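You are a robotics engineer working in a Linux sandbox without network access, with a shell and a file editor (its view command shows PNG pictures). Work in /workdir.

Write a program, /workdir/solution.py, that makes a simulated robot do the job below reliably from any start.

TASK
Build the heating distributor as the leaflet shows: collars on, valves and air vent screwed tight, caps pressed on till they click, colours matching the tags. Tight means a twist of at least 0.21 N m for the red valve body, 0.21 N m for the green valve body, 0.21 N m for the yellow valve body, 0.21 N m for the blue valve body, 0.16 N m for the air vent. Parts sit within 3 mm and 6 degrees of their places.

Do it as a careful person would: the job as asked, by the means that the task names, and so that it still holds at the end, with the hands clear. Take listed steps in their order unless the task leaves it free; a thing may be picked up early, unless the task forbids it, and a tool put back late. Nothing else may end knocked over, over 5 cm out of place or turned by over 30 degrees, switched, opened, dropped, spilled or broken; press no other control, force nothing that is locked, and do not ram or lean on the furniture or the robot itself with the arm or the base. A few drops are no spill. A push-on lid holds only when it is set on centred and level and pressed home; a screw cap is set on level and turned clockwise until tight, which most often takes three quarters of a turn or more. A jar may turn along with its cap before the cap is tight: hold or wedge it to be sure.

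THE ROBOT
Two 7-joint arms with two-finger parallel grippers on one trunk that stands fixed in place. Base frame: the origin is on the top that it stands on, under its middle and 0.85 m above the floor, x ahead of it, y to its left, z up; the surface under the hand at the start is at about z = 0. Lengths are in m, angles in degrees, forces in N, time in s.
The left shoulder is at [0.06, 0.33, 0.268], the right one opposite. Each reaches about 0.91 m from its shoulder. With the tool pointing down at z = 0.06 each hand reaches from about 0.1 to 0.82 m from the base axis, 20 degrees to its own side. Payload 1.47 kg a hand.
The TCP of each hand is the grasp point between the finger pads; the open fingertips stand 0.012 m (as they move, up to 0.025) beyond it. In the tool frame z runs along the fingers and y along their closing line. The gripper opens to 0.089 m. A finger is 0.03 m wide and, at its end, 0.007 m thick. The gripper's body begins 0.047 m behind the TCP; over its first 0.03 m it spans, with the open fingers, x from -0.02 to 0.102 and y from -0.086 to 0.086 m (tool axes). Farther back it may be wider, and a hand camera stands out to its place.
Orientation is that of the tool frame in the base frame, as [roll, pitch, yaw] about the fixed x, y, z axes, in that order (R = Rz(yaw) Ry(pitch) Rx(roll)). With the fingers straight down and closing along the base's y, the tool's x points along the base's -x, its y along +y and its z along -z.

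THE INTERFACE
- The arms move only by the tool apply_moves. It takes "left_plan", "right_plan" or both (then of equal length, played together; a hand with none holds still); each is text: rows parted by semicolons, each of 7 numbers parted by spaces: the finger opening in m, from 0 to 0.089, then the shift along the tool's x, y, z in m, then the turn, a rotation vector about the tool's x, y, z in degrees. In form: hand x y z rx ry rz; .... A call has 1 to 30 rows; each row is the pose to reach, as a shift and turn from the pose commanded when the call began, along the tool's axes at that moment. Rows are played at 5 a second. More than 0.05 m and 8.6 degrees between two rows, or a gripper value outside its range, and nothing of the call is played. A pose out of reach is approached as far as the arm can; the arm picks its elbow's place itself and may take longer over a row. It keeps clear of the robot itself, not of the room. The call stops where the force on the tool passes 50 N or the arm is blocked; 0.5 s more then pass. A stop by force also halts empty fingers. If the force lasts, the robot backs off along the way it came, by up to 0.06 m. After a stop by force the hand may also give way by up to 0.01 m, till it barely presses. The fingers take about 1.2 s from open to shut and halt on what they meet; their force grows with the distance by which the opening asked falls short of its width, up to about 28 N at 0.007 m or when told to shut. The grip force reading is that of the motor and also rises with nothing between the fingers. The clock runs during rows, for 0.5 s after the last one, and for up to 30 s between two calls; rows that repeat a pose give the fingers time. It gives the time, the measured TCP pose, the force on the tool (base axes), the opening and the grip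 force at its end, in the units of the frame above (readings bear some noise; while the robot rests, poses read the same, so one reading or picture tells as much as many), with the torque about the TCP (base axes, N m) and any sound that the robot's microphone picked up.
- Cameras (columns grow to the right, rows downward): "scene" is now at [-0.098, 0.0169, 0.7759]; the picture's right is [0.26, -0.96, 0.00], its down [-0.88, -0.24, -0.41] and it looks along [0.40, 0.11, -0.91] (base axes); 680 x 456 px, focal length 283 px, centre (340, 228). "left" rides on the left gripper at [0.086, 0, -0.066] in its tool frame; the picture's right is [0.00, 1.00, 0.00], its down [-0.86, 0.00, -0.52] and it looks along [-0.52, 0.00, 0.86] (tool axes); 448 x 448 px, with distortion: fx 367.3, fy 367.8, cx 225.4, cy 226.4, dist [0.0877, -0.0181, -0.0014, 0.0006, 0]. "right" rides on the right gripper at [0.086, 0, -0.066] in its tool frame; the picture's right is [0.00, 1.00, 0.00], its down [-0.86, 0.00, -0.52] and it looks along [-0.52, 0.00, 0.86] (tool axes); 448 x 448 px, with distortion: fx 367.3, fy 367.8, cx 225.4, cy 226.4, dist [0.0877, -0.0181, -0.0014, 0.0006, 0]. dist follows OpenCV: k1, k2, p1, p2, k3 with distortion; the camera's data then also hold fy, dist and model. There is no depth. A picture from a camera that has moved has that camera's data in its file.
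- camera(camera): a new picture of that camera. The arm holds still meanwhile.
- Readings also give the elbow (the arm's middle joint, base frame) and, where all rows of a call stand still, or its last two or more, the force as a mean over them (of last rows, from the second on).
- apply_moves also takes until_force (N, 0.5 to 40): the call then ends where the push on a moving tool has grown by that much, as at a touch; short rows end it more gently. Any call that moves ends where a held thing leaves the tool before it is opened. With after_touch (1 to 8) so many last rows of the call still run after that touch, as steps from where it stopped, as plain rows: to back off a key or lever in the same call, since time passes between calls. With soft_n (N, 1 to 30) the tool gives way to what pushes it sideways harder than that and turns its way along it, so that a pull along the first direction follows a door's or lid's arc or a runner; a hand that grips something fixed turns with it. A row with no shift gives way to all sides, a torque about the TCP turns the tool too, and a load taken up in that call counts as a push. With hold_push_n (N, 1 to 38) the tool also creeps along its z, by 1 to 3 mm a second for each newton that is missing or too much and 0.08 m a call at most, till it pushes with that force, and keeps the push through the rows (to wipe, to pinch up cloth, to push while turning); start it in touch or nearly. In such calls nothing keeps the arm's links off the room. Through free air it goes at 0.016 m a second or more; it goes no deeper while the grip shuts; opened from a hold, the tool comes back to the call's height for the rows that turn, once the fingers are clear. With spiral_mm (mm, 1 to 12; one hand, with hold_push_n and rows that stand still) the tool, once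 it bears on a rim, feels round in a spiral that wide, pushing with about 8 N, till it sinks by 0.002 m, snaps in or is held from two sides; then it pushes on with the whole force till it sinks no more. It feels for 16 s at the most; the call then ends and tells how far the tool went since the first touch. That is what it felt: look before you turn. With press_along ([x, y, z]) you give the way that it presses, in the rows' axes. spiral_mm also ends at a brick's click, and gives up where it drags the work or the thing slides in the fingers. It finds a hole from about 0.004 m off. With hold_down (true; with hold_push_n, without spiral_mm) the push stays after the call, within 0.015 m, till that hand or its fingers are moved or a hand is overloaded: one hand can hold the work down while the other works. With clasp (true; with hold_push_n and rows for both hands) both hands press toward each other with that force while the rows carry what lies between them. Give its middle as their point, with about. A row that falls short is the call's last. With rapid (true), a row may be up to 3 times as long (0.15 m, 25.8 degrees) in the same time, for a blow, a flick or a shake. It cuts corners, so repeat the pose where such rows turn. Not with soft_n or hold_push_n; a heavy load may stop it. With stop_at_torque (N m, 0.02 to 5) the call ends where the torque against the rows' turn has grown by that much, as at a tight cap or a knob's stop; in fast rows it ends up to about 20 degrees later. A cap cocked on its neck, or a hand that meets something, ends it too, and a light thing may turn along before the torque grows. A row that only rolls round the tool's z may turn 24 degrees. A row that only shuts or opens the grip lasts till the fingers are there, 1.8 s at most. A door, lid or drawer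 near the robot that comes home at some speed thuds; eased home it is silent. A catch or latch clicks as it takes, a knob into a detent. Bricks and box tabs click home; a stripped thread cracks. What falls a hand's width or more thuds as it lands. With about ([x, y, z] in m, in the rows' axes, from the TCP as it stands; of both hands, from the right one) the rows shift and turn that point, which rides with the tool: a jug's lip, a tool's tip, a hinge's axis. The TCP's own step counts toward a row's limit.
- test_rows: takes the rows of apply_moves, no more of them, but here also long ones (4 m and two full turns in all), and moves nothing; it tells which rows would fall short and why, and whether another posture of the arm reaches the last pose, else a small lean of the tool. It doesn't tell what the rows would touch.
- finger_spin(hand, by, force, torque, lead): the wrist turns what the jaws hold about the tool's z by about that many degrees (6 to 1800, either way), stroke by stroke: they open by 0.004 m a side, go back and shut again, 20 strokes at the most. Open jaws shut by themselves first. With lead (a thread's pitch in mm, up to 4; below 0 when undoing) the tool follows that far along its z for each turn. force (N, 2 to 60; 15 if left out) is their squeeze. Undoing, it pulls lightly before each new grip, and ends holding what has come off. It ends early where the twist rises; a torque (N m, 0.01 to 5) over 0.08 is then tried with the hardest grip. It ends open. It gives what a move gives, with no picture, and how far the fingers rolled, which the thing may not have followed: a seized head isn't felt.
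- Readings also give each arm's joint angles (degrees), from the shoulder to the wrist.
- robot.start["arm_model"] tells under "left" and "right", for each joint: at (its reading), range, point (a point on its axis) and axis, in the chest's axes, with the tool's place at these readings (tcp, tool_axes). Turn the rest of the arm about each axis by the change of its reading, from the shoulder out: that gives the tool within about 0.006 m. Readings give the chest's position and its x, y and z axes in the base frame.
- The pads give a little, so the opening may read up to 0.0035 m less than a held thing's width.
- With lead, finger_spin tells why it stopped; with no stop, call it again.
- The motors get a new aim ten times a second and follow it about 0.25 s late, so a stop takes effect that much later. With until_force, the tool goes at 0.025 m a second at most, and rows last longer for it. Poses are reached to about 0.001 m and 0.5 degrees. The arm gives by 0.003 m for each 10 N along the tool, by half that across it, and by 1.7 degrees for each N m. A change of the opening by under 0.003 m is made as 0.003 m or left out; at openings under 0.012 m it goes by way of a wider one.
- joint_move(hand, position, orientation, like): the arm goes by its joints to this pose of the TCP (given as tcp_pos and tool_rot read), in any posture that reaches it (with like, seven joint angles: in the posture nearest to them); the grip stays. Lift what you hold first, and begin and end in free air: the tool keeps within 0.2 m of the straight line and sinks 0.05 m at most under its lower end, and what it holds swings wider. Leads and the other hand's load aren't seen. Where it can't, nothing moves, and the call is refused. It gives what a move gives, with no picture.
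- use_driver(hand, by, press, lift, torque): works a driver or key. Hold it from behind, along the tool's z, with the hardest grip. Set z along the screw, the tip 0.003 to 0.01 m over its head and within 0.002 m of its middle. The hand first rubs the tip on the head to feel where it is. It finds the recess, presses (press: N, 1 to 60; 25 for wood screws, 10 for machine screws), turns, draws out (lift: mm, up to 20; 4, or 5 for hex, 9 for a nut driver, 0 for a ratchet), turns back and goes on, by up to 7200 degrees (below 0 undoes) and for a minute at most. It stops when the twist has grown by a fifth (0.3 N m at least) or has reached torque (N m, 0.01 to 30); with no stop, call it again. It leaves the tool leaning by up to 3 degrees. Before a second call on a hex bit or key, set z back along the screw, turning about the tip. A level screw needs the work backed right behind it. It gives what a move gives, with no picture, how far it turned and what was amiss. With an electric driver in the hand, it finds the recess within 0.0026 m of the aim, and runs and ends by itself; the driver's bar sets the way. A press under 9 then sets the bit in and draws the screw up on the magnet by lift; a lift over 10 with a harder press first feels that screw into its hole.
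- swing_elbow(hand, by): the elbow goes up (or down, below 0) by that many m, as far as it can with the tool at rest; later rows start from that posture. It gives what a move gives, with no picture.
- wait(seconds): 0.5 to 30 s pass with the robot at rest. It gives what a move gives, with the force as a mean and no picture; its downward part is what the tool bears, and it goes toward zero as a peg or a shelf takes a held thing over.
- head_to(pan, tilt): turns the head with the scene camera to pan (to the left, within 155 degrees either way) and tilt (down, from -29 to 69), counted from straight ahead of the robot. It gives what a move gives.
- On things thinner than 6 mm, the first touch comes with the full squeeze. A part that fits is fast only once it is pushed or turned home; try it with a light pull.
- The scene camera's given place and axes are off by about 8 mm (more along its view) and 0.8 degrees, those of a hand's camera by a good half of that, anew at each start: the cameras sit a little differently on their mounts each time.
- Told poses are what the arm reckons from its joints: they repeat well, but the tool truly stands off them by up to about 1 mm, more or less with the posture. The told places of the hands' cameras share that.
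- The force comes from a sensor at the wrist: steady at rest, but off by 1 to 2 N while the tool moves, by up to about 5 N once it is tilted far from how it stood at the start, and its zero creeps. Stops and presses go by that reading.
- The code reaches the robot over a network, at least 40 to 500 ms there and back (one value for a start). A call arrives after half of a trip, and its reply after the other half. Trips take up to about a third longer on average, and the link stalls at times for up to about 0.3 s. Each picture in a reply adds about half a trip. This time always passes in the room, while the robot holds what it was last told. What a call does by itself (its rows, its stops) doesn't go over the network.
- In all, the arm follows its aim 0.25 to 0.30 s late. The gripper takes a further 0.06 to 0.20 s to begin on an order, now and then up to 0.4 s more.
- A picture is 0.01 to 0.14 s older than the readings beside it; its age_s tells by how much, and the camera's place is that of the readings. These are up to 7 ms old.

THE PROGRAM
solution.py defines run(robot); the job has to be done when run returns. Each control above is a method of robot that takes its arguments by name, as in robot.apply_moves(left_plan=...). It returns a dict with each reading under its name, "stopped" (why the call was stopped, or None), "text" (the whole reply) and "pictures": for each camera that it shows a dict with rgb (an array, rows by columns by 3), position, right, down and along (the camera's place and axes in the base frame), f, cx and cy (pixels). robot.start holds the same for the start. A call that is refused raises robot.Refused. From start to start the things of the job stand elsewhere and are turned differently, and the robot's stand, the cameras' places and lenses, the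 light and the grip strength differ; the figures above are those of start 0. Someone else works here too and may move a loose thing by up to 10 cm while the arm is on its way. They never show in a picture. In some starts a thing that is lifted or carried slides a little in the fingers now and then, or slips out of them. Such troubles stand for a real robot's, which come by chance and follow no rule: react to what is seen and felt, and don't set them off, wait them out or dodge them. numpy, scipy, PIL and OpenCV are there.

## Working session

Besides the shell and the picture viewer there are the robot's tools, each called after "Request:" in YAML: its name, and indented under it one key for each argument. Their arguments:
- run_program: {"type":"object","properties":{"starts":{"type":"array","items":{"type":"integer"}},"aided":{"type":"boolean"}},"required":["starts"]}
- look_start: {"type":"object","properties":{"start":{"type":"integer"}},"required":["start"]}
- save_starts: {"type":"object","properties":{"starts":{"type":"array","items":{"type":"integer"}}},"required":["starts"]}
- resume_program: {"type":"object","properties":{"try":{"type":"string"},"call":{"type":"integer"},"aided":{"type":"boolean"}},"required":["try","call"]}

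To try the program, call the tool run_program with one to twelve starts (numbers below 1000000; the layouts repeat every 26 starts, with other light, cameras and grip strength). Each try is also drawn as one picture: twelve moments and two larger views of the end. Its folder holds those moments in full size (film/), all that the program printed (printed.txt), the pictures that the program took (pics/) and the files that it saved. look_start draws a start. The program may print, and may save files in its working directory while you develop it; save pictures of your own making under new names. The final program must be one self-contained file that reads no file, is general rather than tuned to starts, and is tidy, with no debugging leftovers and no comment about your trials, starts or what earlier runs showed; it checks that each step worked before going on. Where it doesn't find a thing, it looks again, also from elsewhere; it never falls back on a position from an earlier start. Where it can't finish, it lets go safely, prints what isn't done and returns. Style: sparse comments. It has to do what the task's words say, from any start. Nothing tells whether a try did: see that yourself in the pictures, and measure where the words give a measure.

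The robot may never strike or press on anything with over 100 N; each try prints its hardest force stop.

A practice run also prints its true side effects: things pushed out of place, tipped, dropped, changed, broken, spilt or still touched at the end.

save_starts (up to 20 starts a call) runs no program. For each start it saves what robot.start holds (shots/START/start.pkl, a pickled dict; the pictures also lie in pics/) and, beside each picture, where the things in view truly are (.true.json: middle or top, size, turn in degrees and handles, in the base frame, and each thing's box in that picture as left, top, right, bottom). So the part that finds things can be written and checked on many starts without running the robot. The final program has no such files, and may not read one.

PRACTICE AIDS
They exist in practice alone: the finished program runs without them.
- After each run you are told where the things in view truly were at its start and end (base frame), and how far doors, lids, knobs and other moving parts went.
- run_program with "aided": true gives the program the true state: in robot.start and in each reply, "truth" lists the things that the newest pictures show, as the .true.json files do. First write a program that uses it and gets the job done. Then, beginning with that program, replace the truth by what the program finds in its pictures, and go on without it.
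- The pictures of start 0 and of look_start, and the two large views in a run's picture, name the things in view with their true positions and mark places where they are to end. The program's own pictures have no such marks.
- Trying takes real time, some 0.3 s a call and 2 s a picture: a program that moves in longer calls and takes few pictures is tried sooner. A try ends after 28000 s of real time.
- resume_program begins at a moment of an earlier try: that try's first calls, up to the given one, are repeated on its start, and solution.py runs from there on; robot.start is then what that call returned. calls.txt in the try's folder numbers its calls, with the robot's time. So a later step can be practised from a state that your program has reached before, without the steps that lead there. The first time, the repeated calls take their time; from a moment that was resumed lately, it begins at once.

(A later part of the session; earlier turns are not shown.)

```bash
cd /workdir && cat src/f_find.py; cat src/d_shape.py
```

```text
# ---------------------------------------------------------------- finding things

WORK_X, WORK_Y, FARTHEST_X = (0.0, 0.41), (-0.85, 1.0), 0.47
TRAY_HALF, TRAY_FLOOR, TRAY_RIM = vec(0.145, 0.09), 0.004, 0.012


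def tray_rims():
    (x, y), rims = TRAY_HALF, []
    for side in (-1, 1):
        rims += [(vec(-x + 0.008, side * (y - 0.002) - 0.002, 0), vec(x - 0.008, side * (y - 0.002) + 0.002, TRAY_RIM)),
                 (vec(side * (x - 0.002) - 0.002, -y + 0.008, 0), vec(side * (x - 0.002) + 0.002, y - 0.008, TRAY_RIM))]
    return rims


TRAY = Shape([slab("tray", *rim) for rim in tray_rims()])


def within_reach(point):
    return WORK_X[0] < point[0] < FARTHEST_X


def on_table(x, y, yaw):
    return Pose((x, y, 0), turn(Z, yaw))


def fit_flat(shape, views, pose, blurs, spread=(0.008, 0.008, 3)):
    """The pose, shifted and turned on the table to fit the views."""
    x = fit(shape, views, lambda x: [v.pose.inverse @ pose @ on_table(*x) for v in views], spread, blurs)
    return pose @ on_table(*x)


def support(shape, views, pose):
    """How well the views bear out the shape at about this pose; each camera may sit off its told place."""
    def place(x):
        return pose @ Pose(x[:3], turn(Z, x[3]))

    scores = []
    for view in views:
        x = fit(shape, [view], lambda x: [view.pose.inverse @ place(x)], (0.008, 0.008, 0.008, 1.5), (6, 4, 3, 2, 1.2))
        scores.append(agreement(shape, view, place(x)))
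    weights = [view.shows(view.project(pose(shape.points))).mean() ** 2 for view in views]
    return np.dot(scores, weights) / max(sum(weights), 0.4)


class Plan:
    """The work area as a map, laid together from several views."""

    STEP = 0.003

    def __init__(self, z):
        xs, ys = (np.arange(low - 0.17, high + 0.2, self.STEP) for low, high in (WORK_X, WORK_Y))
        self.grid = np.dstack([*np.meshgrid(xs, ys), np.full((len(ys), len(xs)), z)])

    def lay(self, views, layer):
        total, count = 0, 1e-3
        for view in views:
            uv = view.project(self.grid)
            seen = np.float32(view.shows(uv))[..., None]
            total, count = total + layer(view, uv) * seen, count + seen
        return np.float32(total / count)

    def matches(self, layers, template, yaws, most):
        """The best places of a template, which is drawn for each yaw about its own middle."""
        found = []
        for yaw in yaws:
            drawn = template(yaw)
            score = cv2.matchTemplate(layers, drawn, cv2.TM_CCORR)
            for u, v in peaks(score, 0.04 / self.STEP, 0, most):
                middle = self.grid[int(v) + len(drawn) // 2, int(u) + len(drawn) // 2]
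                found.append((score[int(v), int(u)], on_table(*middle[:2], yaw)))
        return [pose for _, pose in sorted(found, key=lambda entry: -entry[0])]


def distinct(poses, most, apart, degrees):
    kept = []
    for pose in poses:
        if all(flat_distance(pose.p, k.p) > apart or turn_between(pose, k) > degrees for k in kept):
            kept.append(pose)
            if len(kept) == most:
                break
    return kept


def viewing(views, point, margin=230):
    return [v for v in views if np.abs(v.project(point) - v.centre).max() < margin]


def find_bar(shape, views):
    """The bar's likeliest pose in these views, and how well it fits."""
    plan, size = Plan(TUBE_Z), 113

    def layer(view, uv):
        paints = view.paints
        tags = np.max([paints[colour] for colour in ("red", "green", "blue")], 0)
        return sample(cv2.GaussianBlur(np.dstack([paints["brass"] - 0.35, tags - 0.15]), (0, 0), 1.5), uv)

    def template(yaw):
        corner, masks = stencil(shape.solid, on_table(0, 0, yaw), lambda p: p[:, :2] / plan.STEP + size // 2)
        tags = sum(mask for paint, mask in masks.items() if paint in COLOURS)
        brass, tags, whole = (window(mask, -corner, (size, size))
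                              for mask in (masks["brass"], tags, sum(masks.values())))
        around = cv2.dilate(whole, np.ones((11, 11))) - whole
        return np.dstack([brass - around * brass.sum() / around.sum(), 2 * tags])

    best = (None, 0)
    for pose in distinct(plan.matches(plan.lay(views, layer), template, range(0, 360, 5), 2), 5, 0.03, 25):
        near = viewing(views, pose.p, 300)
        if near:
            pose = fit_flat(shape, near, pose, (9, 6, 4, 3, 2, 1.5), (0.015, 0.015, 5))
            best = max(best, (pose, support(shape, near, pose)), key=lambda entry: entry[1])
    return best


def find_trays(views):
    plan, size = Plan(0.008), 121

    def layer(view, uv):
        picture = View(dict(rgb=sample(cv2.GaussianBlur(view.rgb, (0, 0), 1), uv), position=np.zeros(3),
                            right=X, down=Y, along=Z, f=1, cx=0, cy=0), None)
        return picture.edges / (1 + np.linalg.norm(picture.edges, axis=2, keepdims=True))

    def template(yaw):
        drawn, R = np.zeros((size, size, 2), np.float32), turn(Z, yaw)[:2, :2]
        corners = (vec((1, 1), (-1, 1), (-1, -1), (1, -1)) * (TRAY_HALF - 0.002)) @ R.T / plan.STEP + size // 2
        for a, b in zip(corners, np.roll(corners, 1, 0)):
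            double = np.radians(2 * bearing(b - a) + 180)
            cv2.line(drawn, np.int32(a * 16), np.int32(b * 16), (np.cos(double), np.sin(double)), 2, shift=4)
        return cv2.GaussianBlur(drawn, (0, 0), 0.8)

    trays = []
    for pose in distinct(plan.matches(plan.lay(views, layer), template, range(0, 180, 3), 3), 5, 0.12, 360):
        near = viewing(views, pose.p, 300)
        if near:
            pose = fit_flat(TRAY, near, pose, (4, 3, 2, 1.5, 1.2))
            trays.append((support(TRAY, near, pose), pose))
    return sorted(trays, key=lambda entry: -entry[0])


def resting(kind):
    """The ways a part can rest with its middle over the origin, each with the yaws that look different."""
    middle = Pose((0, 0, -kind.height / 2))
    ways = [(Pose(), [0])]
    if kind.mouth:
        ways.append((kind.end_for_end, [0]))
    if kind is not COLLAR:
        ways.append((Pose((0, 0, kind.width / 2), turn(Y, 90)) @ middle, range(0, 360, 15)))
    return ways


class Part:
    def __init__(self, kind, pose, merit=0.0):
        self.kind, self.pose, self.merit = kind, pose, merit
        self.failed, self.handled, self.snags = [], 0, 0

    @property
    def middle(self):
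        return self.pose((0, 0, self.kind.height / 2))

    def balls(self, radius):
        end = min(0.013, self.kind.height / 2)
        return moved_balls(self.pose, vec(*((0, 0, z, radius) for z in np.linspace(end, self.kind.height - end, 3))))

    def solids(self):
        return [cylinder(width / (1.8 if more[:1] == [6] else 2), z0, z1, self.pose)
                for _, width, z0, z1, *more in self.kind.pieces]

    def overlaps(self, other):
        return ball_gap(self.balls(0.011)[None], other.balls(0.011)[None])[0] < 0


def share(layer, corner, mask):
    return (window(layer, corner, mask.shape[::-1]) * mask).sum() / (mask.sum() + 1)


def judge(view, kind, pose, evidence):
    """How well the picture bears out a part at this pose; above zero it is believed."""
    corner, masks = stencil(kind.shape.solid, pose, view.project)
    whole = sum(masks.values())
    if share(evidence["open"], corner, whole) < 0.85:
        return -1
    # A standing cap that is cut off looks like one that lies.
    if kind.mouth and pose.axis[2] < 0.5:
        if share(view.free, corner - 9, cv2.dilate(np.pad(whole, 9), np.ones((10, 10)))) < 0.97:
            return -1
    paints = {paint: share(evidence[paint], corner, mask) for paint, mask in masks.items()}
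    merit = agreement(kind.shape, view, pose) + 0.6 * agreement(kind.tip, view, pose)
    merit += 0.4 * np.mean(list(paints.values()))
    if kind.colour:
        merit += 0.6 * min(paints[kind.colour], 0)
    if kind.mouth:
        merit += cap_faces(view, kind, pose, corner, whole)
    # Knobs and shadows along the back can pass for parts.
    merit -= 0.22 * (Part(kind, pose).middle[0] > WORK_X[1])
    return merit - {"collar": 1.1, "air vent": 0.95, "valve": 0.9, "cap": 1.35}[kind.sort]


def cap_faces(view, kind, pose, corner, whole):
    """Speaks for a cap whose mouth shows where it should, and against one with edges that are not its ribs."""
    plain, merit = cv2.erode(whole, np.ones((3, 3)), borderValue=0), 0
    points, steps = kind.shape.outline(pose.inverse(view.pose.p))
    for a, b in zip(*(view.project(pose(points + k * steps)) - corner for k in (-0.5, 0.5))):
        cv2.line(plain, np.int32(a + 0.5), np.int32(b + 0.5), 0, 4)
    facing = unit(pose.p - view.pose.p) @ pose.axis
    if facing > 0.1:
        mouth = cv2.convexHull(np.int32(view.project(pose(kind.mouth.points)) - corner + 0.5))
        cv2.polylines(cv2.fillConvexPoly(plain, mouth, 0), [mouth], True, 0, 4)
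        merit = ramp(facing, 0.1, 0.3) * 0.8 * (agreement(kind.mouth, view, pose) - 0.6)
    edges = window(view.edges, corner, whole.shape[::-1])
    strength = np.linalg.norm(edges, axis=2)
    if abs(pose.axis[2]) < 0.5:
        ribs = np.radians(2 * bearing(np.diff(view.project(pose(np.outer((0, kind.height), Z))), axis=0)[0]))
        strength, merit = (strength + edges @ np.float32([np.cos(ribs), np.sin(ribs)])) / 2, merit - 0.12
    return merit - (np.minimum(strength, 2) ** 2 * plain).sum() / (plain.sum() + 1)


def guess_poses(view, kind, spot, floor, evidence):
    """Rough poses for a part of this kind near a spot in the picture."""
    centre = view.on_plane(spot, 0.02)
    centre[2] = floor(centre)
    reach, guesses = int(0.022 * view.scale(centre)), []
    for way, yaws in resting(kind):
        for yaw in yaws:
            pose = Pose(centre, turn(Z, yaw)) @ way
            corner, masks = stencil(kind.shape.solid, pose, view.project)
            score = sum(cv2.matchTemplate(window(evidence[paint], corner - reach, np.add(mask.shape[::-1], 2 * reach)),
                                          mask, cv2.TM_CCORR) for paint, mask in masks.items())
            _, height, _, shift = cv2.minMaxLoc(score)
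            middle = Part(kind, pose).middle
            moved = view.on_plane(view.project(middle) + shift - reach, middle[2])
            moved[2] += floor(moved) - centre[2]
            guesses.append((height, pose + (moved - middle)))
    least = -0.1 * (0.03 * view.scale(centre)) ** 2
    standing = [pose for height, pose in guesses if abs(pose.axis[2]) > 0.5 and height > 2 * least]
    guesses.sort(key=lambda guess: -guess[0])
    lying = [pose for height, pose in guesses if abs(pose.axis[2]) < 0.5 and height > least]
    lying[1:1] = [pose @ kind.end_for_end for pose in lying[:1]]
    return standing + (distinct(lying, 10, 1, 25) if kind.mouth else distinct(lying, 3, 1, 40))


def guess_vent(view, floor, visible, size):
    """Rough poses for the air vent from its black tip or bore, as its steel can be as grey as the ground."""
    grey = np.log(cv2.GaussianBlur(np.float32(view.rgb).mean(2), (0, 0), 1) + 8)
    pits = cv2.morphologyEx(grey, cv2.MORPH_BLACKHAT, np.ones((2 * size // 3,) * 2))
    (standing, _), (lying, _) = resting(VENT)
    ways = [(standing, VENT.height)]
    ways += product([on_table(0, 0, yaw) @ lying for yaw in range(0, 360, 8)], (0, VENT.height - 0.003))
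    guesses = []
    for spot in peaks(cv2.GaussianBlur(pits * visible, (0, 0), size / 12), size / 2, 0.15, 6):
        level = floor(view.on_plane(spot, 0.02))
        for way, end in ways:
            pose = way + (view.on_plane(spot, way(end * Z)[2] + level) - way(end * Z))
            if within_reach(pose.p):
                guesses.append((agreement(VENT.shape, view, pose, size / 12), pose))
    poses = [pose for _, pose in sorted(guesses, key=lambda guess: -guess[0])]
    upright = [pose for pose in poses if pose.axis[2] > 0.5]
    return upright[:2] + distinct([pose for pose in poses if pose not in upright], 4, 0.01, 25)


def fit_part(view, kind, guess, evidence):
    middle, lying, parts = Part(kind, guess).middle, abs(guess.axis[2]) < 0.5, []
    blur = view.scale(middle) * 0.002
    blurs = (max(blur, 2), max(0.7 * blur, 1.5), 1.3, 1)
    spread = (0.004, 0.004, 12 if lying else 0.1, 15 if kind.pitch else 0.1)
    for roll in (0, 30) if kind.pitch and (kind is VENT or not lying) else (0,):
        def place(x):
            return Pose(middle + (x[0], x[1], 0), turn(Z, x[2])) @ (guess + -middle) @ Pose(R=turn(Z, roll + x[3]))

        x = fit(kind.shape, [view], lambda x: [view.pose.inverse @ place(x)], spread, blurs)
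        parts.append(Part(kind, place(x), judge(view, kind, place(x), evidence)))
    return max(parts, key=lambda part: part.merit)


def find_parts(view, kinds, floor, taken, known):
    """The loose parts of these kinds that show, leaving out what the prisms in taken cover."""
    visible = view.free.copy()
    for prism in taken:
        cv2.fillConvexPoly(visible, cv2.convexHull(np.int32(view.project(prism))), 0)
    visible = np.float32(cv2.erode(visible, np.ones((5, 5))))
    evidence = {paint: (2 * likeness - 1) * visible for paint, likeness in view.paints.items()} | {"open": visible}
    size = max(int(0.022 * view.scale(view.on_plane(view.centre, 0.02))), 3)
    guesses = [(part.kind, part.pose) for part in known if part.kind in kinds and viewing([view], part.middle, 200)]
    for kind in kinds:
        paint = kind.colour or kind.pieces[0][0]
        span = int(1.35 * size) if kind is COLLAR else size
        near, wide = (cv2.blur(view.paints[paint] * visible, (n, n)) for n in (span, 4 * size))
        for spot in peaks(near - wide, 1.3 * size, 0.15, 10 if kind.colour in (None, "yellow") else 4):
            if within_reach(view.on_plane(spot, 0.02)):
                guesses += [(kind, pose) for pose in guess_poses(view, kind, spot, floor, evidence)]
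    fits, parts = [fit_part(view, *guess, evidence) for guess in guesses], []
    elsewhere = [part for part in known if not viewing([view], part.middle, 200)]
    if VENT in kinds and not any(part.kind is VENT and part.merit > 0.3 for part in fits + elsewhere):
        fits += [fit_part(view, VENT, pose, evidence) for pose in guess_vent(view, floor, visible, size)]
    # The gleam along the air vent can pass for its outline.
    for part, shift in product([part for part in fits if part.kind is VENT and part.merit > -0.35], (-0.0035, 0.0035)):
        aside = unit(np.cross(part.pose.axis, view.pose.p - part.middle) * vec(1, 1, 0))
        fits.append(fit_part(view, VENT, part.pose + shift * aside, evidence))
    for part in sorted(fits, key=lambda part: -part.merit):
        if part.merit > -0.12 and within_reach(part.middle) and not any(part.overlaps(other) for other in parts):
            parts.append(part)
    return parts
# ---------------------------------------------------------------- shapes

COLOURS = ("red", "green", "yellow", "blue")
STUD_X = (-0.095, -0.037, 0.021, 0.079)
VENT_X = 0.131
FEET_X = (-0.0655, 0.1065)
TUBE_Z, BOSS_Z, STUD_Z, VENT_STUD_Z = 0.042, 0.066, 0.088, 0.08


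class Prism:
    """A convex piece between two rings of corners, with points along its edges."""

    def __init__(self, paint, lower, upper, smooth=False):
        self.paint, self.corners = paint, np.vstack([lower, upper])
        after = lambda ring: np.roll(ring, -1, 0)
        sides = unit(np.cross(after(lower) - lower, upper - lower))
        top = unit(np.cross(lower[1] - lower[0], lower[2] - lower[1]))
        self.normals = np.vstack([sides, top, -top])
        self.levels = (self.normals * np.vstack([lower, upper[0], lower[0]])).sum(1)
        lid = np.tile(top, (len(lower), 1))
        a, b = np.vstack([lower, upper, lower]), np.vstack([after(lower), after(upper), upper])
        faces = np.stack([np.vstack([sides] * 3), np.vstack([-lid, lid, np.roll(sides, 1, 0)])], 1)
        length = np.linalg.norm(b - a, axis=1)
        counts = np.ceil(length / max(0.0025, length.max() / 60)).astype(int)
        edge = np.repeat(np.arange(len(a)), counts)
        share = np.concatenate([(np.arange(n) + 0.5) / n for n in counts])
        self.points = a[edge] + share[:, None] * (b - a)[edge]
        self.steps, self.faces = ((b - a) / counts[:, None])[edge], faces[edge]
        self.soft = smooth & (edge >= 2 * len(lower))

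    def hides(self, points, eye):
        room = self.levels - 0.0003 - points @ self.normals.T
        rate = (eye - points) @ self.normals.T
        t = room / np.where(np.abs(rate) < 1e-9, 1e-9, rate)
        return np.where(rate <= -1e-9, t, 0).max(1).clip(0) < np.where(rate > -1e-9, t, 1).min(1)


def rod(paint, width, z0, z1, frame=Pose(), sides=0, top=None):
    """Round, or with flat sides this far apart, one of them facing x."""
    count = sides or 24
    angles = (np.arange(count) + 0.5) * 2 * np.pi / count
    scale = 0.5 / np.cos(np.pi / count) ** (1 if sides else 0.67)
    rings = [frame(np.c_[w * scale * np.cos(angles), w * scale * np.sin(angles), np.full(count, z)])
             for w, z in ((width, z0), (top or width, z1))]
    return Prism(paint, *rings, smooth=not sides)


def slab(paint, low, high, frame=Pose()):
    ring = [(low[0], low[1]), (high[0], low[1]), (high[0], high[1]), (low[0], high[1])]
    return Prism(paint, *(frame([(*xy, z) for xy in ring]) for z in (low[2], high[2])))


class Shape:
    """The prisms whose edges show and, where they differ, those that hide what lies behind."""

    def __init__(self, prisms, solid=None):
        self.prisms, self.solid = prisms, solid or prisms
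        edges = [np.concatenate([getattr(p, name) for p in prisms]) for name in ("points", "steps", "faces", "soft")]
        # A seam where two pieces run into each other doesn't show.
        _, which, counts = np.unique(edges[0].round(6), axis=0, return_inverse=True, return_counts=True)
        self.points, self.steps, self.faces, self.soft = (values[counts[which.ravel()] == 1] for values in edges)

    def outline(self, eye):
        """Points on the edges that show from the eye, and the stretch of edge each stands for."""
        front = np.einsum("nij,nj->ni", self.faces, eye - self.points) > 0
        shown = np.flatnonzero(front.any(1) & ~(self.soft & front.all(1)))
        for prism in self.solid:
            shown = shown[~prism.hides(self.points[shown], eye)]
        return self.points[shown], self.steps[shown]


def ring(paint, width, bore, height):
    inner = rod(paint, bore, 0, height)
    inner.faces = inner.faces * (-1, -1, 1)
    pieces = []
    for angle in range(0, 360, 30):
        foot = np.array([turn(Z, angle + a)[:, 0] * w / 2
                         for a, w in ((-17, width), (17, width), (17, bore), (-17, bore))])
        pieces.append(Prism(paint, 1.02 * foot, 1.02 * foot + height * Z))
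    return Shape([rod(paint, width, 0, height), inner], pieces)


def tag_pose(x):
    return Pose((x, -0.0235, 0.0408), turn(X, 62))


def bar_prisms(tags):
    along = Pose((0, 0, TUBE_Z), turn(Y, 90))
    prisms = [rod("brass", 0.0352, -0.122, 0.146, along), rod("brass", 0.039, -0.14, -0.122, along, 6),
              rod("brass", 0.0275, -0.155, -0.14, along), rod("brass", 0.037, 0.146, 0.155, along, 6)]
    for x, tag in zip(STUD_X, tags):
        up, out = Pose((x, 0, 0)), Pose((x, 0, TUBE_Z), turn(X, -90))
        prisms += [rod("brass", 0.031, TUBE_Z, BOSS_Z, up), rod("brass", 0.0182, BOSS_Z, STUD_Z, up, top=0.0166),
                   rod("brass", 0.0196, 0.012, 0.03, out, 6), rod("brass", 0.0134, 0.03, 0.0483, out),
                   slab(tag, (-0.0188, -0.012, -0.001), (0.0188, 0.012, 0), tag_pose(x))]
    up = Pose((VENT_X, 0, 0))
    prisms += [rod("brass", 0.022, TUBE_Z, 0.0653, up), rod("brass", 0.0105, 0.0653, VENT_STUD_Z, up)]
    for x in FEET_X:
        prisms += [rod("steel", 0.0385, x - 0.007, x + 0.007, along),
                   slab("steel", (x - 0.0105, -0.0645, 0), (x + 0.0105, 0.0645, 0.003))]
    return prisms


class Kind:
    """A sort of part. Its frame lies in the middle of its foot, with z along its axis.

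    A piece is paint, width, from and to which height, and maybe its number of flats and its width at the top.
    The fingers take the part from the height hold upwards, where it is girth wide."""

    def __init__(self, sort, colour, pieces, hold, girth, pitch=0, tight=0, shape=None, mouth=0):
        self.sort, self.colour, self.pieces = sort, colour, pieces
        self.hold, self.girth, self.pitch, self.tight = hold, girth, pitch, tight
        self.name = f"{colour} {sort}" if colour else sort
        self.height, self.width = max(piece[3] for piece in pieces), max(piece[1] for piece in pieces)
        self.shape = shape or Shape(self.prisms(Pose()))
        self.tip = Shape(self.shape.prisms[-2 if colour else -1:], self.shape.solid)
        self.mouth = Shape([rod(colour, mouth, -0.0001, 0)], self.shape.solid) if mouth else None
        self.end_for_end = Pose((0, 0, self.height), turn(Y, 180))

    def prisms(self, frame):
        return [rod(paint, width, z0, z1, frame, *more) for paint, width, z0, z1, *more in self.pieces]


COLLAR = Kind("collar", None, [("black", 0.0305, 0, 0.01)], 0.0015, 0.031, shape=ring("black", 0.0303, 0.0202, 0.0098))
VENT = Kind("air vent", None, [("steel", 0.024, 0, 0.017, 6), ("black", 0.0128, -0.0001, 0),
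                               ("steel", 0.03, 0.017, 0.046), ("steel", 0.03, 0.046, 0.0495, 0, 0.022),
                               ("black", 0.0085, 0.0495, 0.056)],
            hold=0.026, girth=0.03, pitch=0.002, tight=0.16)
VALVES = {c: Kind("valve", c, [("brass", 0.0277, 0, 0.0167, 6), (c, 0.027, 0.0167, 0.0333),
                               (c, 0.027, 0.0333, 0.0346, 0, 0.0245), ("brass", 0.0118, 0.0346, 0.046),
                               ("brass", 0.0118, 0.046, 0.047, 0, 0.0091)],
                  hold=0.02, girth=0.027, pitch=0.002, tight=0.21) for c in COLOURS}
CAPS = {c: Kind("cap", c, [(c, 0.0303, 0, 0.0233), (c, 0.0303, 0.0233, 0.025, 0, 0.0265)],
                hold=0.0095, girth=0.0297, mouth=0.0126) for c in COLOURS}
```

```bash
cd /workdir && ls dev runs 2>/dev/null | head -100; cat dev/lib.py; cat dev/final_views.py; cat dev/mkresume.py; cat /tmp/xd1.py; cat build.py
```

```text
dev:
base.py
calib.py
chk_balls.py
collect.py
dry.py
dump.py
fake.py
final_views.py
graspstats.py
gt.pkl
lib.py
logged.py
mk_vent_set.py
mkresume.py
mont.py
ortho.py
prelude.py
prof.py
raw.py
room.py
sub.py
sum.py
t_anywhere.py
t_bar.py
t_caps.py
t_cover.py
t_dims.py
t_dims2.py
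t_drops.py
t_empty.py
t_find1.py
t_find2.py
t_find3.py
t_find4.py
t_find5.py
t_parts.py
t_truth.py
t_vent.py
touches.py

runs:
002_start1
004_start1
005_start1
006_start1
007_start1
008_start1
009_start1
010_start0
010_start13
011_start11
011_start16
011_start2
011_start20
011_start3
011_start5
011_start7
011_start9
012_start2
013_start2
014_start13
015_start1
016_start1
016_start7
017_start1
018_start1
018_start16
018_start3
018_start7
019_start3
019_start7
020_start28
020_start38
020_start39
021_start0
022_start26
022_start46
022_start54
022_start64
023_start64
024_start64
025_start64
026_start64
027_start26
028_start27
028_start31
028_start33
028_start40
028_start42
028_start51
029_start26
030_start29
030_start30
030_start32
030_start34
030_start35
030_start36
030_start37
030_start41
import pickle,glob,sys,time,os
PARTS=[f for f in sorted(glob.glob('/workdir/src/*.py'))]
for _f in PARTS: exec(compile(open(_f).read(),_f,'exec'))
def load(run,fixed=False):
    P=pickle.load(open(f'/workdir/runs/{run}/pics.pkl','rb')); M={c:Mount() for c in ('left','right','scene')}; V=[]
    for p in P:
        v=View(p,M[p['cam']]); v.tag,v.cam,v.truth=p['tag'],p['cam'],p.get('truth') or []
        if p['cam']!='scene':
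            tool=Pose(*p['tool']) if 'tool' in p else v.told@Pose(CAMERA_AT,np.array([[0,1,0],[-0.8557,0,-0.5174],CAMERA_ALONG]).T).inverse
            v.tool=tool; v.block(moved_balls(tool,finger_balls(p.get('opening',0.089))))
        V.append(v)
    if fixed:
        for c,(p,R,m) in pickle.load(open('/workdir/dev/gt.pkl','rb'))[run]['fix'].items(): M[c].fix,M[c].measured=Pose(p,R),m
    return V,M
def truths(V):
    T={}
    for v in V:
        for t in v.truth: T[(t['name'],tuple(t['centre']))]=t
    return list(T.values())
def true_bar(V):
    t=[t for t in truths(V) if 'distributor' in t['name']][0]; return Pose(vec(*t['centre'])*vec(1,1,0),turn(Z,t['yaw']))
def overlay(view,items,sc=2,base=None):
    im=cv2.resize(view.rgb if base is None else base,None,fx=sc,fy=sc,interpolation=cv2.INTER_CUBIC).copy()
    for shape,pose in items:
        loc=view.pose.inverse@pose; pts,st=shape.outline(loc.inverse.p)
        if not len(pts): continue
        uv=view.pixels(loc(pts)); ok=view.shows(uv)
        for u in uv[ok]: cv2.circle(im,tuple(np.round(((u+0.5)*sc-0.5)*16).astype(int).tolist()),12,(255,0,255),-1,cv2.LINE_AA,4)
    return im
def sheet(ims,cols,out='/tmp/m.png',sc=1):
    H=max(i.shape[0] for i in ims);W=max(i.shape[1] for i in ims); rows=(len(ims)+cols-1)//cols
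    M=np.zeros((rows*H,cols*W,3),np.uint8)
    for k,i in enumerate(ims): M[k//cols*H:k//cols*H+i.shape[0],k%cols*W:k%cols*W+i.shape[1]]=i if i.ndim==3 else i[...,None]
    if sc!=1: M=cv2.resize(M,None,fx=sc,fy=sc,interpolation=cv2.INTER_AREA)
    cv2.imwrite(out,M[...,::-1])
RUNS=['010_start0','010_start13']+[f'011_start{s}' for s in (2,3,5,7,9,11,16,20)]
def kind_of(name):
    if 'collar' in name: return COLLAR
    if 'air vent' in name: return VENT
    if 'valve body' in name: return VALVES[name.split()[0]]
    if 'valve cap' in name: return CAPS[name.split()[0]]
def calib(V,M,sel=lambda v:v.tag=='bar'):
    bar=true_bar(V); S=Shape(bar_prisms(COLOURS))
    for cam in ('left','right'):
        vs=[v for v in V if sel(v) and v.cam==cam]
        if len(vs)<3: continue
        place=lambda x:[(v.told@nudge(x[3:])).inverse@Pose(bar.p+(x[0],x[1],0),turn(Z,x[2])@bar.R) for v in vs]
        x=fit(S,vs,place,[.005,.005,2,.004,.004,.008,.4,.4,.4],(8,6,4,3,2,1.5,1,1)); M[cam].fix=nudge(x[3:]); M[cam].measured=True
def crop(view,p,items,r=0.045,size=300):
    uv=view.project(p); k=view.focal[0]/view.pose.inverse(p)[2]; sc=size/(2*r*k)
    A=np.array([[sc,0,size/2-sc*uv[0]],[0,sc,size/2-sc*uv[1]]]); im=cv2.warpAffine(view.rgb,A,(size,size),flags=cv2.INTER_CUBIC)
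    for shape,pose in items:
        loc=view.pose.inverse@pose; pts,st=shape.outline(loc.inverse.p)
        if len(pts):
            for u in view.pixels(loc(pts)): cv2.circle(im,tuple(np.round((A@np.r_[u,1])*16).astype(int).tolist()),12,(255,0,255),-1,cv2.LINE_AA,4)
    return im
LOG=open('/dev/null','w'); CALLS=[0]
KINDS=[COLLAR,VENT,*VALVES.values(),*CAPS.values()]; K={k.name:k for k in KINDS}
def metas(run):
    out=[]
    with open(f'/workdir/runs/{run}/meta.pkl','rb') as f:
        while True:
            try: out.append(dict(pickle.load(f),n=len(out)))
            except Exception: return out
import functools,json
@functools.cache
def _place(f): return np.array(json.load(open(f[:-4]+'.json'))['position'])
def view_of(run,m,ms=None):
    files=sorted(glob.glob(f'/workdir/runs/{run}/pics/*_*.png'),key=lambda f:int(os.path.basename(f).split('_')[0]))
    f=min((x for x in files if x.endswith(m['cam']+'.png')),key=lambda x:(np.abs(_place(x)-m['pic']['position']).max()>2e-4,abs(files.index(x)-m['n']-1)))
    mount=Mount(); mount.fix=Pose(*m['fix']); mount.measured=m['measured']
    v=View(dict(m['pic'],rgb=cv2.imread(f)[...,::-1].copy()),mount); v.tool=Pose(*m['tool']); v.block(moved_balls(v.tool,finger_balls(m['opening']))); return v
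exec(open('/workdir/dev/lib.py').read())
TOOL_FROM_CAM=Pose(CAMERA_AT,np.array([[0,1,0],[-0.8557,0,-0.5174],CAMERA_ALONG]).T).inverse
def raw_views(run,opening=0.089,mounts=None):
    M=mounts or {c:Mount() for c in ('left','right')}; V=[]
    for f in sorted(glob.glob(f'/workdir/runs/{run}/pics/*_*.png'),key=lambda f:int(os.path.basename(f).split('_')[0])):
        n,cam=os.path.basename(f)[:-4].split('_')[:2]
        if cam=='scene' or int(n)==0: continue
        v=View(dict(json.load(open(f[:-4]+'.json')),rgb=cv2.imread(f)[...,::-1].copy()),M[cam]); v.n,v.cam=int(n),cam
        v.tool=v.told@TOOL_FROM_CAM; v.block(moved_balls(v.tool,finger_balls(opening))); V.append(v)
    return V,M
def calibrated(run,opening=0.089):
    V,M=raw_views(run,opening); S=[]
    for v in V:
        if abs(v.told.p[2]-0.44)>0.012: break
        S.append(v)
    shape=Bench().shape; bar,q=find_bar(shape,S); rest=V[len(S):len(S)+14]
    for cam in ('left','right'):
        c=[v for v in rest if v.cam==cam and np.abs(v.project(bar.p+TUBE_Z*Z)-v.centre).max()<75 and 0.2<np.linalg.norm(v.told.p-bar.p-TUBE_Z*Z)<0.34 and v.tool.p[2]>0.1][:4]
        if len(c)<3: continue
        x=fit(shape,c,lambda x:[(v.told@nudge(x[3:])).inverse@bar@on_table(*x[:3]) for v in c],(0.006,0.006,2,0.004,0.004,0.008,0.4,0.4,0.4),(12,9,6,4,3,2,1.5,1,1))
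        M[cam].fix,bar=nudge(x[3:]),bar@on_table(*x[:3]); M[cam].measured=min(agreement(shape,v,bar) for v in c)>0.45
    b=Bench(); b.bar=bar; b.trays=[p for q,p in find_trays(S)[:2]]
    return V,M,b
"""mkresume.py RUN CALL [extra files]: dev build that carries on from that call with the state logged there"""
import sys,pickle,base64,subprocess,glob,os
run,call=sys.argv[1],int(sys.argv[2]); M=[]
with open(f'/workdir/runs/{run}/meta.pkl','rb') as f:
    while True:
        try: M.append(pickle.load(f))
        except Exception: break
before=[m for m in M if m['call']<=call]; after=[m for m in M if m['call']>call]
m=dict(before[-1]); m['seats']=after[0]['seats'] if after else m['seats']; m.pop('truth')
m['mounts']={x['cam']:(x['fix'],x['measured']) for x in M if x['call']<=max(call,60)}
m['model']=pickle.load(open(f"/workdir/shots/{int(run.split('start')[1])%26}/start.pkl",'rb'))['arm_model']
open('/tmp/xr.py','w').write(f'''
import base64
_M=pickle.loads(base64.b64decode({base64.b64encode(pickle.dumps(m))!r}))
_li=Link.__init__
def _li2(self,robot):
    robot.start.setdefault("arm_model",_M["model"]); _li(self,robot)
Link.__init__=_li2
def _stock(job):
    m,b=_M,job.bench; K={{k.name:k for k in (COLLAR,VENT,*VALVES.values(),*CAPS.values())}}
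    for a in job.arms:
        fix,a.mount.measured=m["mounts"][a.side]; a.mount.fix=Pose(*fix); a.opening=a.width
    b.bar=Pose(*m["bar"]); b.trays=[Pose(*t) for t in m["trays"]]; b.tags=[n.split()[0] for n,*_ in m["seats"][4:8]]; b.seats=leaflet_seats(b.tags)
    for s,(n,x,z,st) in zip(b.seats,m["seats"]): s.z,s.state=z,st
    b.parts=[Part(K[n],Pose(*p),me) for n,p,me in m["parts"]]; job.lost=b.bar.p; job.busy={{a for a in job.arms if a.side==m["cam"]}}
Job.take_stock=_stock
''')
subprocess.run(['python3','/workdir/build.py','dev','/tmp/xr.py',*sys.argv[3:]])

# ---- test: let go of some parts over the bar
_set_on = Job.set_on; _count = {}; _OFFS = (0.006, 0.06)
def _dropping(self, arm, seat):
    sort = seat.kind.sort; n = _count[sort] = _count.get(sort, 0) + 1
    if n == (1 if sort == "air vent" else 2):
        rng = np.random.default_rng(int(abs(self.bench.bar.p[0]) * 1e7) + len(sort))
        off = turn(Z, rng.uniform(0, 360))[:, 0] * rng.uniform(*_OFFS)
        held, stud = arm.held, self.bench.bar((seat.x, 0, 0))
        tool = Pose(R=aligning((arm.pose @ held.pose).axis, Z) @ arm.pose.R)
        arm.settle(tool + (stud + off + 0.15 * Z - tool(held.pose.p)))
        print("DROP", seat.kind.name, "off", (1e3 * self.bench.bar.R.T @ off).round(), "call", CALLS[0], file=LOG)
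        arm.grip(arm.width + 0.008); arm.grip(0)
        self.check_hold(arm)
    return _set_on(self, arm, seat)
Job.set_on = _dropping
_n = [0]
def STOP_AT_TROUBLE(t):
    _n[0] += 1
    return _n[0] > 30
"""build.py final | dev [extra files]"""
import sys, glob
text = "\n\n".join(open(f).read().strip("\n") + "\n" for f in sorted(glob.glob("/workdir/src/*.py")))
if sys.argv[1] == "final":
    text = "".join(l for l in text.splitlines(True) if not l.rstrip().endswith("#dbg"))
else:
    text += open("/workdir/dev/prelude.py").read() + "".join(open(f).read() for f in sys.argv[2:])
compile(text, "solution.py", "exec")
open("/workdir/solution.py", "w").write(text)
print(text.count("\n"), "lines")
```

```bash
cd /workdir && cat src/c_move.py src/b_arm.py | head -520
```

```text
Way = namedtuple("Way", "cost index pose posture")


class Arm:
    """One arm: its readings, its clearances and its moves."""

    WEIGHTS = vec(1, 1, 1, 0.8, 0.6, 0.6, 0.25)

    def __init__(self, link, side):
        self.link, self.side = link, side
        self.chain = Chain(link.robot.start["arm_model"][side], np.array(link.reading["chest position"]))
        self.opening, self.mount = OPEN, Mount()
        self.held = self.other = None
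        self.gripped = 0
        self.random = np.random.default_rng(0)
        self.parked = np.concatenate(self.chain.balls(np.r_[PARKED, 0][None], BODY_BALLS), 1)

    def read(self, name):
        return np.array(self.link.reading[f"{self.side}_{name}"], float)

    @property
    def pose(self):
        return Pose(self.read("tcp_pos"), Rotation.from_euler("xyz", self.read("tool_rot"), degrees=True).as_matrix())

    @property
    def q(self):
        q, there = self.chain.solve(self.pose, [self.read("joint angles")], 4)
        return q[0] if there[0] else self.read("joint angles")

    @property
    def balls(self):
        return np.concatenate(self.chain.balls(self.read("joint angles")[None], BODY_BALLS), 1)

    @property
    def load(self):
        return self.held.balls(0.016) if self.held else np.zeros((0, 4))

    @property
    def width(self):
        return float(self.read("opening"))

    @property
    def holds_upright(self):
        return (self.pose @ self.held.pose).axis[2] > 0.9

    @property
    def lost_hold(self):
        return self.held is not None and self.width < 0.5 * self.gripped

    @property
    def weight(self):
        return -self.read("contact_force")[2]

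    @property
    def twist(self):
        """The torque against a clockwise turn, seen from above."""
        return self.read("ft_torque")[2]

    def gaps(self, q, solids, hand=True, later=False):
        """Room to spare in each posture: to each solid, the table, the arm itself and the other arm (later, parked)."""
        tool = np.vstack([hand_balls(self.width), self.load])
        links = self.chain.balls(q, np.vstack([BODY_BALLS, tool[::4]]))
        arm = np.concatenate(links[1:6], 1)
        gaps = [clearances(arm, solids) - 0.012, (arm[..., 2] - arm[..., 3]).min(1) - 0.025,
                ball_gap(np.concatenate(links[4:], 1), np.concatenate(links[:2], 1)) - 0.008,
                ball_gap(np.concatenate([arm, links[6]], 1), self.other.parked if later else self.other.balls) - 0.022]
        if hand:
            gaps.append(clearances(self.chain.balls(q, tool)[6], solids))
        return np.vstack(gaps)

    def awkwardness(self, q):
        slack = np.minimum(q - self.chain.limits[:, 0], self.chain.limits[:, 1] - q)
        return (2 * np.maximum(18 - slack, 0).sum(1) + 2 * np.maximum(20 - q[:, 5], 0)
                + np.maximum(np.abs(q[:, [1, 2, 4]]) - (70, 70, 80), 0).sum(1))

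    def tracks(self, paths):
        """Runs of postures through these short paths of poses, and the path that each belongs to."""
        tries = int(np.clip(400 // len(paths), 5, 20))
        index = np.repeat(np.arange(len(paths)), tries)
        swivel = self.random.uniform(-75, 75, len(index))
        q = vec(0, -35, 0, 120, 0, 85, 0) + np.outer(swivel, (1, 0, -0.8, 0, -0.5, 0, 0))
        q += self.random.normal(size=q.shape) * (10, 20, 10, 10, 15, 10, 80)
        q[:, 0] += vec(*(bearing(path[0].p - self.chain.shoulder) for path in paths))[index] * self.chain.axes[0, 2]
        q[::tries], track = self.q, []
        for poses in zip(*paths):
            aim = Pose(vec(*(pose.p for pose in poses))[index], vec(*(pose.R for pose in poses))[index])
            solved, there = self.chain.solve(aim, q)
            if track:
                there &= np.abs(solved - q).max(1) < 70
            track, index, q = [t[there] for t in track + [solved]], index[there], solved[there]
            if not len(q):
                break
        return track, index

    def strain(self, paths, solids):
        """What each path would cost at a later time; infinite where the arm can't run through it."""
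        costs = np.full(len(paths), np.inf)
        track, index = self.tracks(paths) if paths else ([], [])
        if len(index):
            gap = np.min([self.gaps(q, solids, hand=False, later=True) for q in track], (0, 1))
            cost = np.max([self.awkwardness(q) for q in track], 0) + 2500 * np.maximum(0.025 - gap, 0)
            np.minimum.at(costs, index[gap > 0], cost[gap > 0])
        return costs

    def ways(self, paths, solids, aloft, tolls=0):
        """Clear ways to run through one of these paths, cheapest first.

        The first pose of a path has to be clear of aloft, the others of solids."""
        track, index = self.tracks(paths) if paths else ([], [])
        if not len(index):
            return []
        cost = (np.linalg.norm((track[0] - self.q) * self.WEIGHTS, axis=1) * 0.3
                + np.broadcast_to(tolls, len(paths))[index] + np.max([self.awkwardness(q) for q in track], 0))
        ways = []
        for rows in np.array_split(np.argsort(cost), len(cost) // 60 + 1):
            gap = np.min([self.gaps(q[rows], solids, hand=False) for q in track], (0, 1))
            free = (gap > 0) & (self.gaps(track[0][rows], aloft) > 0).all(0)
            ways += [Way(cost[i] + 2500 * max(0.025 - g, 0), index[i], paths[index[i]][0], track[0][i])
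                     for i, g in zip(rows[free], gap[free])]
            if len(ways) >= 25:
                break
        return sorted(ways, key=lambda way: way.cost)

    def can_follow(self, path, solids):
        """Whether straight moves lead from here through these poses, with the arm clear."""
        q = self.q[None]
        for pose in path:
            before, (q, there) = q, self.chain.solve(pose, q)
            if not there[0] or np.abs(q - before).max() > 70 or self.gaps(q, solids, hand=False).min() < -0.006:
                return False
        return True

    def raised(self, q, rise):
        pose = self.chain.pose(q)
        higher, there = self.chain.solve(pose + rise * Z, [q])
        return higher[0] if there[0] else q

    def route(self, goal, solids, effort):
        """Postures to pass on the way; nothing is neared more than it is at either end."""
        start = self.q
        least = np.minimum(self.gaps(vec(start, goal), solids).min(1) - 0.002, 0.006 if effort else 0.012)
        least[:len(solids)] = np.minimum(least[:len(solids)], 0.012 - 0.0001 * effort)

        def passable(*stops):
            legs = (np.linspace(a, b, int(np.abs((b - a) * self.WEIGHTS).max() / 2.5) + 3)
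                    for a, b in zip(stops, stops[1:]))
            return all((self.gaps(leg, solids).min(1) > least).all() for leg in legs)

        if passable(start, goal):
            return [goal]
        heights, trees = [self.chain.pose(q).p[2] for q in (start, goal)], ([[start]], [[goal]])
        for level in np.minimum(max(heights) + vec(0, 0.04, 0.09, 0.16), 0.36):
            up, over = (self.raised(q, level - z) for q, z in zip((start, goal), heights))
            if passable(start, up) and passable(over, goal):
                if passable(up, over):
                    return [up, over, goal]
                trees[0].append([start, up])
                trees[1].append([goal, over])
        # Random steps grow from both ends until two of them can be joined.
        for count in range(effort):
            grown, facing = trees[count % 2], trees[1 - count % 2]
            path = grown[self.random.integers(len(grown))]
            steps = path[-1] + (facing[0][0] - path[-1]) * self.random.uniform(-0.1, 0.5, (12, 1))
            steps += self.random.normal(size=(12, 7)) * 14
            steps = np.clip(steps, self.chain.limits[:, 0] + 10, self.chain.limits[:, 1] - 10)
            step = steps[np.argmax(self.gaps(steps, solids).T.clip(max=0.03).sum(1))]
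            if passable(path[-1], step):
                grown.append(path + [step])
                other = min(facing, key=lambda other: np.linalg.norm((other[-1] - step) * self.WEIGHTS))
                if passable(step, other[-1]):
                    return (grown[-1] + other[::-1])[::-1 if count % 2 else 1][1:]
        return None

    def travel(self, ways, solids):
        """Goes to the start of the first way that can be got to, and returns that way."""
        for effort, way in product((0, 40, 200), ways[:3] + ways[3:24:4]):
            route = self.route(way.posture, solids, effort)
            if route is None:
                continue
            here, stops = self.q, []
            for q in route:
                pieces = int(np.ceil((np.abs((q - here) * self.WEIGHTS).max() - 0.5) / 60))
                stops += list(np.linspace(here, q, pieces + 1)[1:])
                here = q
            try:
                for i, q in enumerate(stops):
                    self.swing(way.pose if i == len(stops) - 1 else self.chain.pose(q), q)
                return way
            except Refusal:
                continue
        raise Trouble(f"no clear way for the {self.side} arm")

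    def swing(self, pose, posture):
        if self.link.call("joint_move", hand=self.side, position=pose.p.tolist(), like=posture.tolist(),
                          orientation=Rotation.from_matrix(pose.R).as_euler("xyz", degrees=True).tolist())["stopped"]:
            raise Trouble(f"the {self.side} arm was stopped on its way")

    def play(self, rows, **options):
        """Rows of opening, shift and turn; tells whether the call ended early."""
        plan = ";".join(" ".join(f"{v:.5f}" for v in row) for row in rows)
        self.opening = rows[-1][0]
        return bool(self.link.call("apply_moves", **{f"{self.side}_plan": plan}, **options)["stopped"])

    def slide(self, pose, step=0.02, opening=None, **options):
        """A straight move of the tool; tells whether it was stopped."""
        offset = self.pose.inverse @ pose
        spin = rotvec(offset.R)
        count = int(np.clip(np.ceil(max(np.linalg.norm(offset.p) / step, np.linalg.norm(spin) / 7)), 1, 30))
        opening = self.opening if opening is None else opening
        return self.play([np.r_[opening, offset.p * k, spin * k] for k in np.arange(1, count + 1) / count], **options)

    def is_at(self, pose, within, degrees):
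        here = self.pose
        return np.linalg.norm(pose.p - here.p) < within and turn_between(here, pose) < degrees

    def settle(self, pose, opening=None, within=0.0008):
        for attempt in range(3):
            if self.is_at(pose, within, 0.7) and (attempt or opening is None):
                return
            if self.slide(pose + 0.35 * bool(attempt) * (self.pose.p - pose.p), 0.015, opening):
                raise Trouble(f"the {self.side} hand met something")
        if not self.is_at(pose, 0.003, 3):
            raise Trouble(f"the {self.side} hand fell short")

    def feel(self, point, slow, force, along=-Z):
        """Lines up with the point and moves towards it, slowly over the last stretch; tells whether it touched."""
        pose = self.pose
        length = max((point - pose.p) @ along, 0.002)
        slow = min(slow, length)
        left = np.r_[np.linspace(length, slow, int(np.ceil((length - slow) / 0.03)) + 1)[1:],
                     np.linspace(slow, 0, int(np.clip(np.ceil(slow / 0.002), 1, 22)) + 1)[1:]]
        shifts = pose.inverse(point - np.outer(left, along))
        return self.play([np.r_[self.opening, shift, 0, 0, 0] for shift in shifts], until_force=force)

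    def rise(self, z):
        pose = self.pose
        if pose.p[2] < z - 0.002 and self.slide(pose + (z - pose.p[2]) * Z, 0.025):
            raise Trouble(f"the {self.side} hand was stopped as it rose")

    def arc(self, solids, opening):
        """How far the hand can roll back and ahead from where it is."""
        rolls = np.arange(-330, 331, 10)
        q = self.q + np.outer(rolls * np.sign(self.chain.axes[6] @ self.chain.tool.axis), np.eye(7)[6])
        *links, hand = self.chain.balls(q, hand_balls(opening))
        body = hand[:, -len(BODY_BALLS):]
        gap = np.min([clearance(hand, solids), ball_gap(body, np.concatenate(links[:2], 1)),
                      ball_gap(body, self.other.balls) - 0.008], 0)
        barred = (np.abs(q[:, 6]) > self.chain.limits[6, 1] - 12) | (gap < min(0.001, gap[rolls == 0][0] - 0.001))
        return rolls[barred & (rolls < 0)].max(initial=-340) + 10, rolls[barred & (rolls > 0)].min(initial=340) - 10

    def roll(self, degrees, step=23, **options):
        angles = np.linspace(0, degrees, int(np.ceil(abs(degrees) / step)) + 1)[1:]
        return len(angles) > 0 and self.play([(self.opening, 0, 0, 0, 0, 0, angle) for angle in angles], **options)

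    def grip(self, opening):
        self.play([np.r_[opening, np.zeros(6)]])

    def look(self):
        view = View(self.link.call("camera", camera=self.side)["pictures"][self.side], self.mount)
        view.block(moved_balls(self.pose, finger_balls(self.width)))
        if not self.held:
            view.block(np.vstack([self.other.balls[0], self.chain.links[0]]))
        return view


class Link:
    """Calls the robot and keeps its latest readings and what it heard."""

    def __init__(self, robot):
        self.robot, self.reading, self.heard = robot, robot.start, ""

    def call(self, name, **arguments):
        try:
            reply = getattr(self.robot, name)(**arguments)
        except self.robot.Refused as refusal:
            raise Refusal(f"{name} was refused: {refusal}") from None
        if "left_tcp_pos" in reply:
            self.reading = reply
        self.heard += " ".join(line for line in reply["text"].splitlines() if line.startswith("heard"))
        return reply


# ---------------------------------------------------------------- the robot

OPEN = 0.089
CAMERA_AT = vec(0.086, 0, -0.066)
CAMERA_ALONG = vec(-0.5174, 0, 0.8557)
CAMERA_DIP = 58.85
PARKED = vec(11, -34, -42, 116, -22, 90)


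class Trouble(Exception):
    """A step did not work out; the caller looks again and tries anew."""


class Refusal(Trouble):
    """The robot declined a call, and nothing moved."""


class Impasse(Exception):
    """The job can't be finished."""


def fingertip(opening):
    """How far the fingertips stand beyond the TCP."""
    return np.interp(opening, [0, 0.03, 0.045, 0.06, OPEN], [0.025, 0.025, 0.0238, 0.0215, 0.0125])


def finger_balls(opening):
    tip, inner = fingertip(opening), opening / 2
    balls = []
    for side in (-1, 1):
        for x in (-0.0135, -0.0068, 0, 0.0068, 0.0135):
            for out, back in ((0.0015, 0.0015), (0.0055, 0.0015), (0.0035, 0.008), (0.0105, 0.0145)):
                balls.append((x, side * (inner + out), tip - back, 0.002 if back != 0.008 else 0.004))
        for x in (-0.009, 0, 0.009):
            balls += [(x, side * (inner + 0.006), tip - back, 0.0075) for back in (0.02, 0.03, 0.04)]
        knuckle = vec(0, side * (inner + 0.011), tip - 0.046)
        elbow = vec(0, side * (0.046 + 0.37 * opening), -0.046 - 0.22 * opening)
        balls += [(*(knuckle + k * (elbow - knuckle)), 0.013) for k in (0, 0.33, 0.66, 1)]
    return np.array(balls)


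BODY_BALLS = np.array(
    [(0, y, -0.068, 0.027) for y in (-0.03, -0.01, 0.01, 0.03)]
    + [(0, y, z, r) for y in (-0.018, 0.018) for z, r in ((-0.095, 0.038), (-0.125, 0.042))]
    + [(0, 0, z, 0.047) for z in (-0.155, -0.185)]
    + [(x, y, z, 0.012) for x, z in ((0.094, -0.066), (0.102, -0.080), (0.078, -0.075), (0.087, -0.089))
       for y in (-0.011, 0.011)]
    + [(0.07, 0, -0.098, 0.012), (0.05, 0, -0.112, 0.012)]
    + [(-0.051, y, z, 0.014) for y in (-0.011, 0.011) for z in (-0.087, -0.107)])


def hand_balls(opening):
    return np.vstack([finger_balls(opening), BODY_BALLS])


def hand_room(poses, opening, solids):
    """The hand's least gap to the solids and to the table, at each pose."""
    hand = hand_balls(opening)
    centres = hand[:, :3] @ vec(*(pose.R.T for pose in poses)) + vec(*(pose.p for pose in poses))[:, None]
    balls = np.concatenate([centres, np.broadcast_to(hand[:, 3:], (len(poses), len(hand), 1))], 2)
    return np.minimum(clearance(balls, solids), (balls[..., 2] - hand[:, 3])[:, hand[:, 3] > 0.01].min(1) - 0.008)


def backed(pose, z):
    """The tool drawn back along its fingers to this height."""
    return pose + pose.axis * (z - pose.p[2]) / pose.axis[2]


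def look_pose(target, distance, heading, dip):
    R = tool_axes(heading, dip - CAMERA_DIP)
    return Pose(target - R @ (distance * CAMERA_ALONG + CAMERA_AT), R)


class Chain:
    """Kinematics and outline of one arm, for many postures at once."""

    def __init__(self, model, chest):
        self.q0, self.limits = np.array(model["at"]), np.array(model["range"])
        self.points, self.axes = np.array(model["point"]) + chest, unit(np.array(model["axis"]))
        self.tool = Pose(model["tcp"] + chest, Rotation.from_matrix(np.array(model["tool_axes"]).T).as_matrix())
        self.cross = np.cross(self.axes[:, None], -np.eye(3)[None])
        shoulder, _, upper, elbow, wrist, _, flange = self.points
        a = self.axes
        fore = wrist + a[4] * ((elbow - wrist) @ a[4])
        hand = flange + a[6] * ((wrist - flange) @ a[6])

        def along(p, q, radius, steps, side=np.zeros(3)):
            return [(*(p + k * (q - p) + out * side), radius) for k, out in steps]

        # The joint housings stand out to one side, the opposite one on the left arm.
        side = -np.sign(shoulder[1]) * a
        self.links = [np.array(link) for link in (
            along(shoulder * vec(1, 1, 0), shoulder, 0.058, [(k, 0) for k in (0.1, 0.28, 0.46, 0.64, 0.82, 1)]),
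            along(shoulder, upper, 0.056,
                  [(0, 0.04), (0, 0.095), (0.2, 0.08), (0.4, 0.04), (0.55, 0), (0.75, 0)], side[1]),
            along(upper, elbow, 0.054, [(0.3, 0), (1, 0), (1, 0.02)], -side[3]),
            along(elbow, fore, 0.05, [(0, 0.07), (0.6, 0.07)], -side[3])
            + along(fore, wrist, 0.052, [(0.1, 0.045), (0.22, 0.01), (0.36, 0), (0.5, 0)], -side[3]),
            along(fore, wrist, 0.046, [(0.62, 0), (0.74, 0.025), (0.87, 0.055), (1, 0.06)], side[5]),
            along(wrist, hand, 0.05, [(0, 0), (0.5, 0), (1, 0)]) + along(hand, flange, 0.047, [(0.45, 0)]))]
        self.shoulder = shoulder

    def frames(self, q):
        R, t = np.broadcast_to(np.eye(3), (len(q), 3, 3)), np.zeros((len(q), 3))
        frames = []
        for point, K, a in zip(self.points, self.cross, np.radians(q - self.q0).T[:, :, None, None]):
            joint = R @ point + t
            R = R @ (np.eye(3) + np.sin(a) * K + (1 - np.cos(a)) * (K @ K))
            t = joint - R @ point
            frames.append((R, t, joint))
        return frames

    def tool_at(self, frames):
        R, t, _ = frames[-1]
        return R @ self.tool.p + t, R @ self.tool.R

    def pose(self, q):
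        p, R = self.tool_at(self.frames(q[None]))
        return Pose(p[0], R[0])

    def solve(self, pose, seeds, rounds=40):
        """Postures near the seeds, and which of them reach the pose (one for all, or one for each)."""
        q = np.array(seeds, float)
        aim_p, aim_R = np.broadcast_to(pose.p, (len(q), 3)), np.broadcast_to(pose.R, (len(q), 3, 3))
        off = np.ones(len(q), bool)
        for _ in range(rounds):
            rows = np.flatnonzero(off)
            frames = self.frames(q[rows])
            p, R = self.tool_at(frames)
            error = np.c_[aim_p[rows] - p, 0.3 * Rotation.from_matrix(aim_R[rows] @ R.transpose(0, 2, 1)).as_rotvec()]
            off[rows] = np.linalg.norm(error, axis=1) > 5e-4
            if not off.any():
                break
            axes = np.stack([f[0] @ a for f, a in zip(frames, self.axes)], 1)
            arms = p[:, None] - np.stack([f[2] for f in frames], 1)
            J = np.concatenate([np.cross(axes, arms), 0.3 * axes], 2)
            damped = J.transpose(0, 2, 1) @ J + 2e-4 * np.eye(6)
            step = np.degrees(J @ np.linalg.solve(damped, error[:, :, None]))[..., 0]
            q[rows] += step * np.minimum(1, 25 / (np.abs(step).max(1, keepdims=True) + 1e-9))
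            q[:, 6] = wrap(q[:, 6])
            q[:, :6] = np.clip(q[:, :6], self.limits[:6, 0] + 4, self.limits[:6, 1] - 4)
        return q, ~off & (np.abs(q[:, 6]) < self.limits[6, 1] - 4)

    def balls(self, q, tool_balls):
        """The balls of each link and, last, those of the hand."""
        frames = self.frames(q)
        placed = []
        for (R, t, _), link in zip(frames, self.links + [moved_balls(self.tool, tool_balls)]):
            centres = link[:, :3] @ R.transpose(0, 2, 1) + t[:, None]
            placed.append(np.concatenate([centres, np.broadcast_to(link[:, 3:], (len(q), len(link), 1))], 2))
        return placed
```

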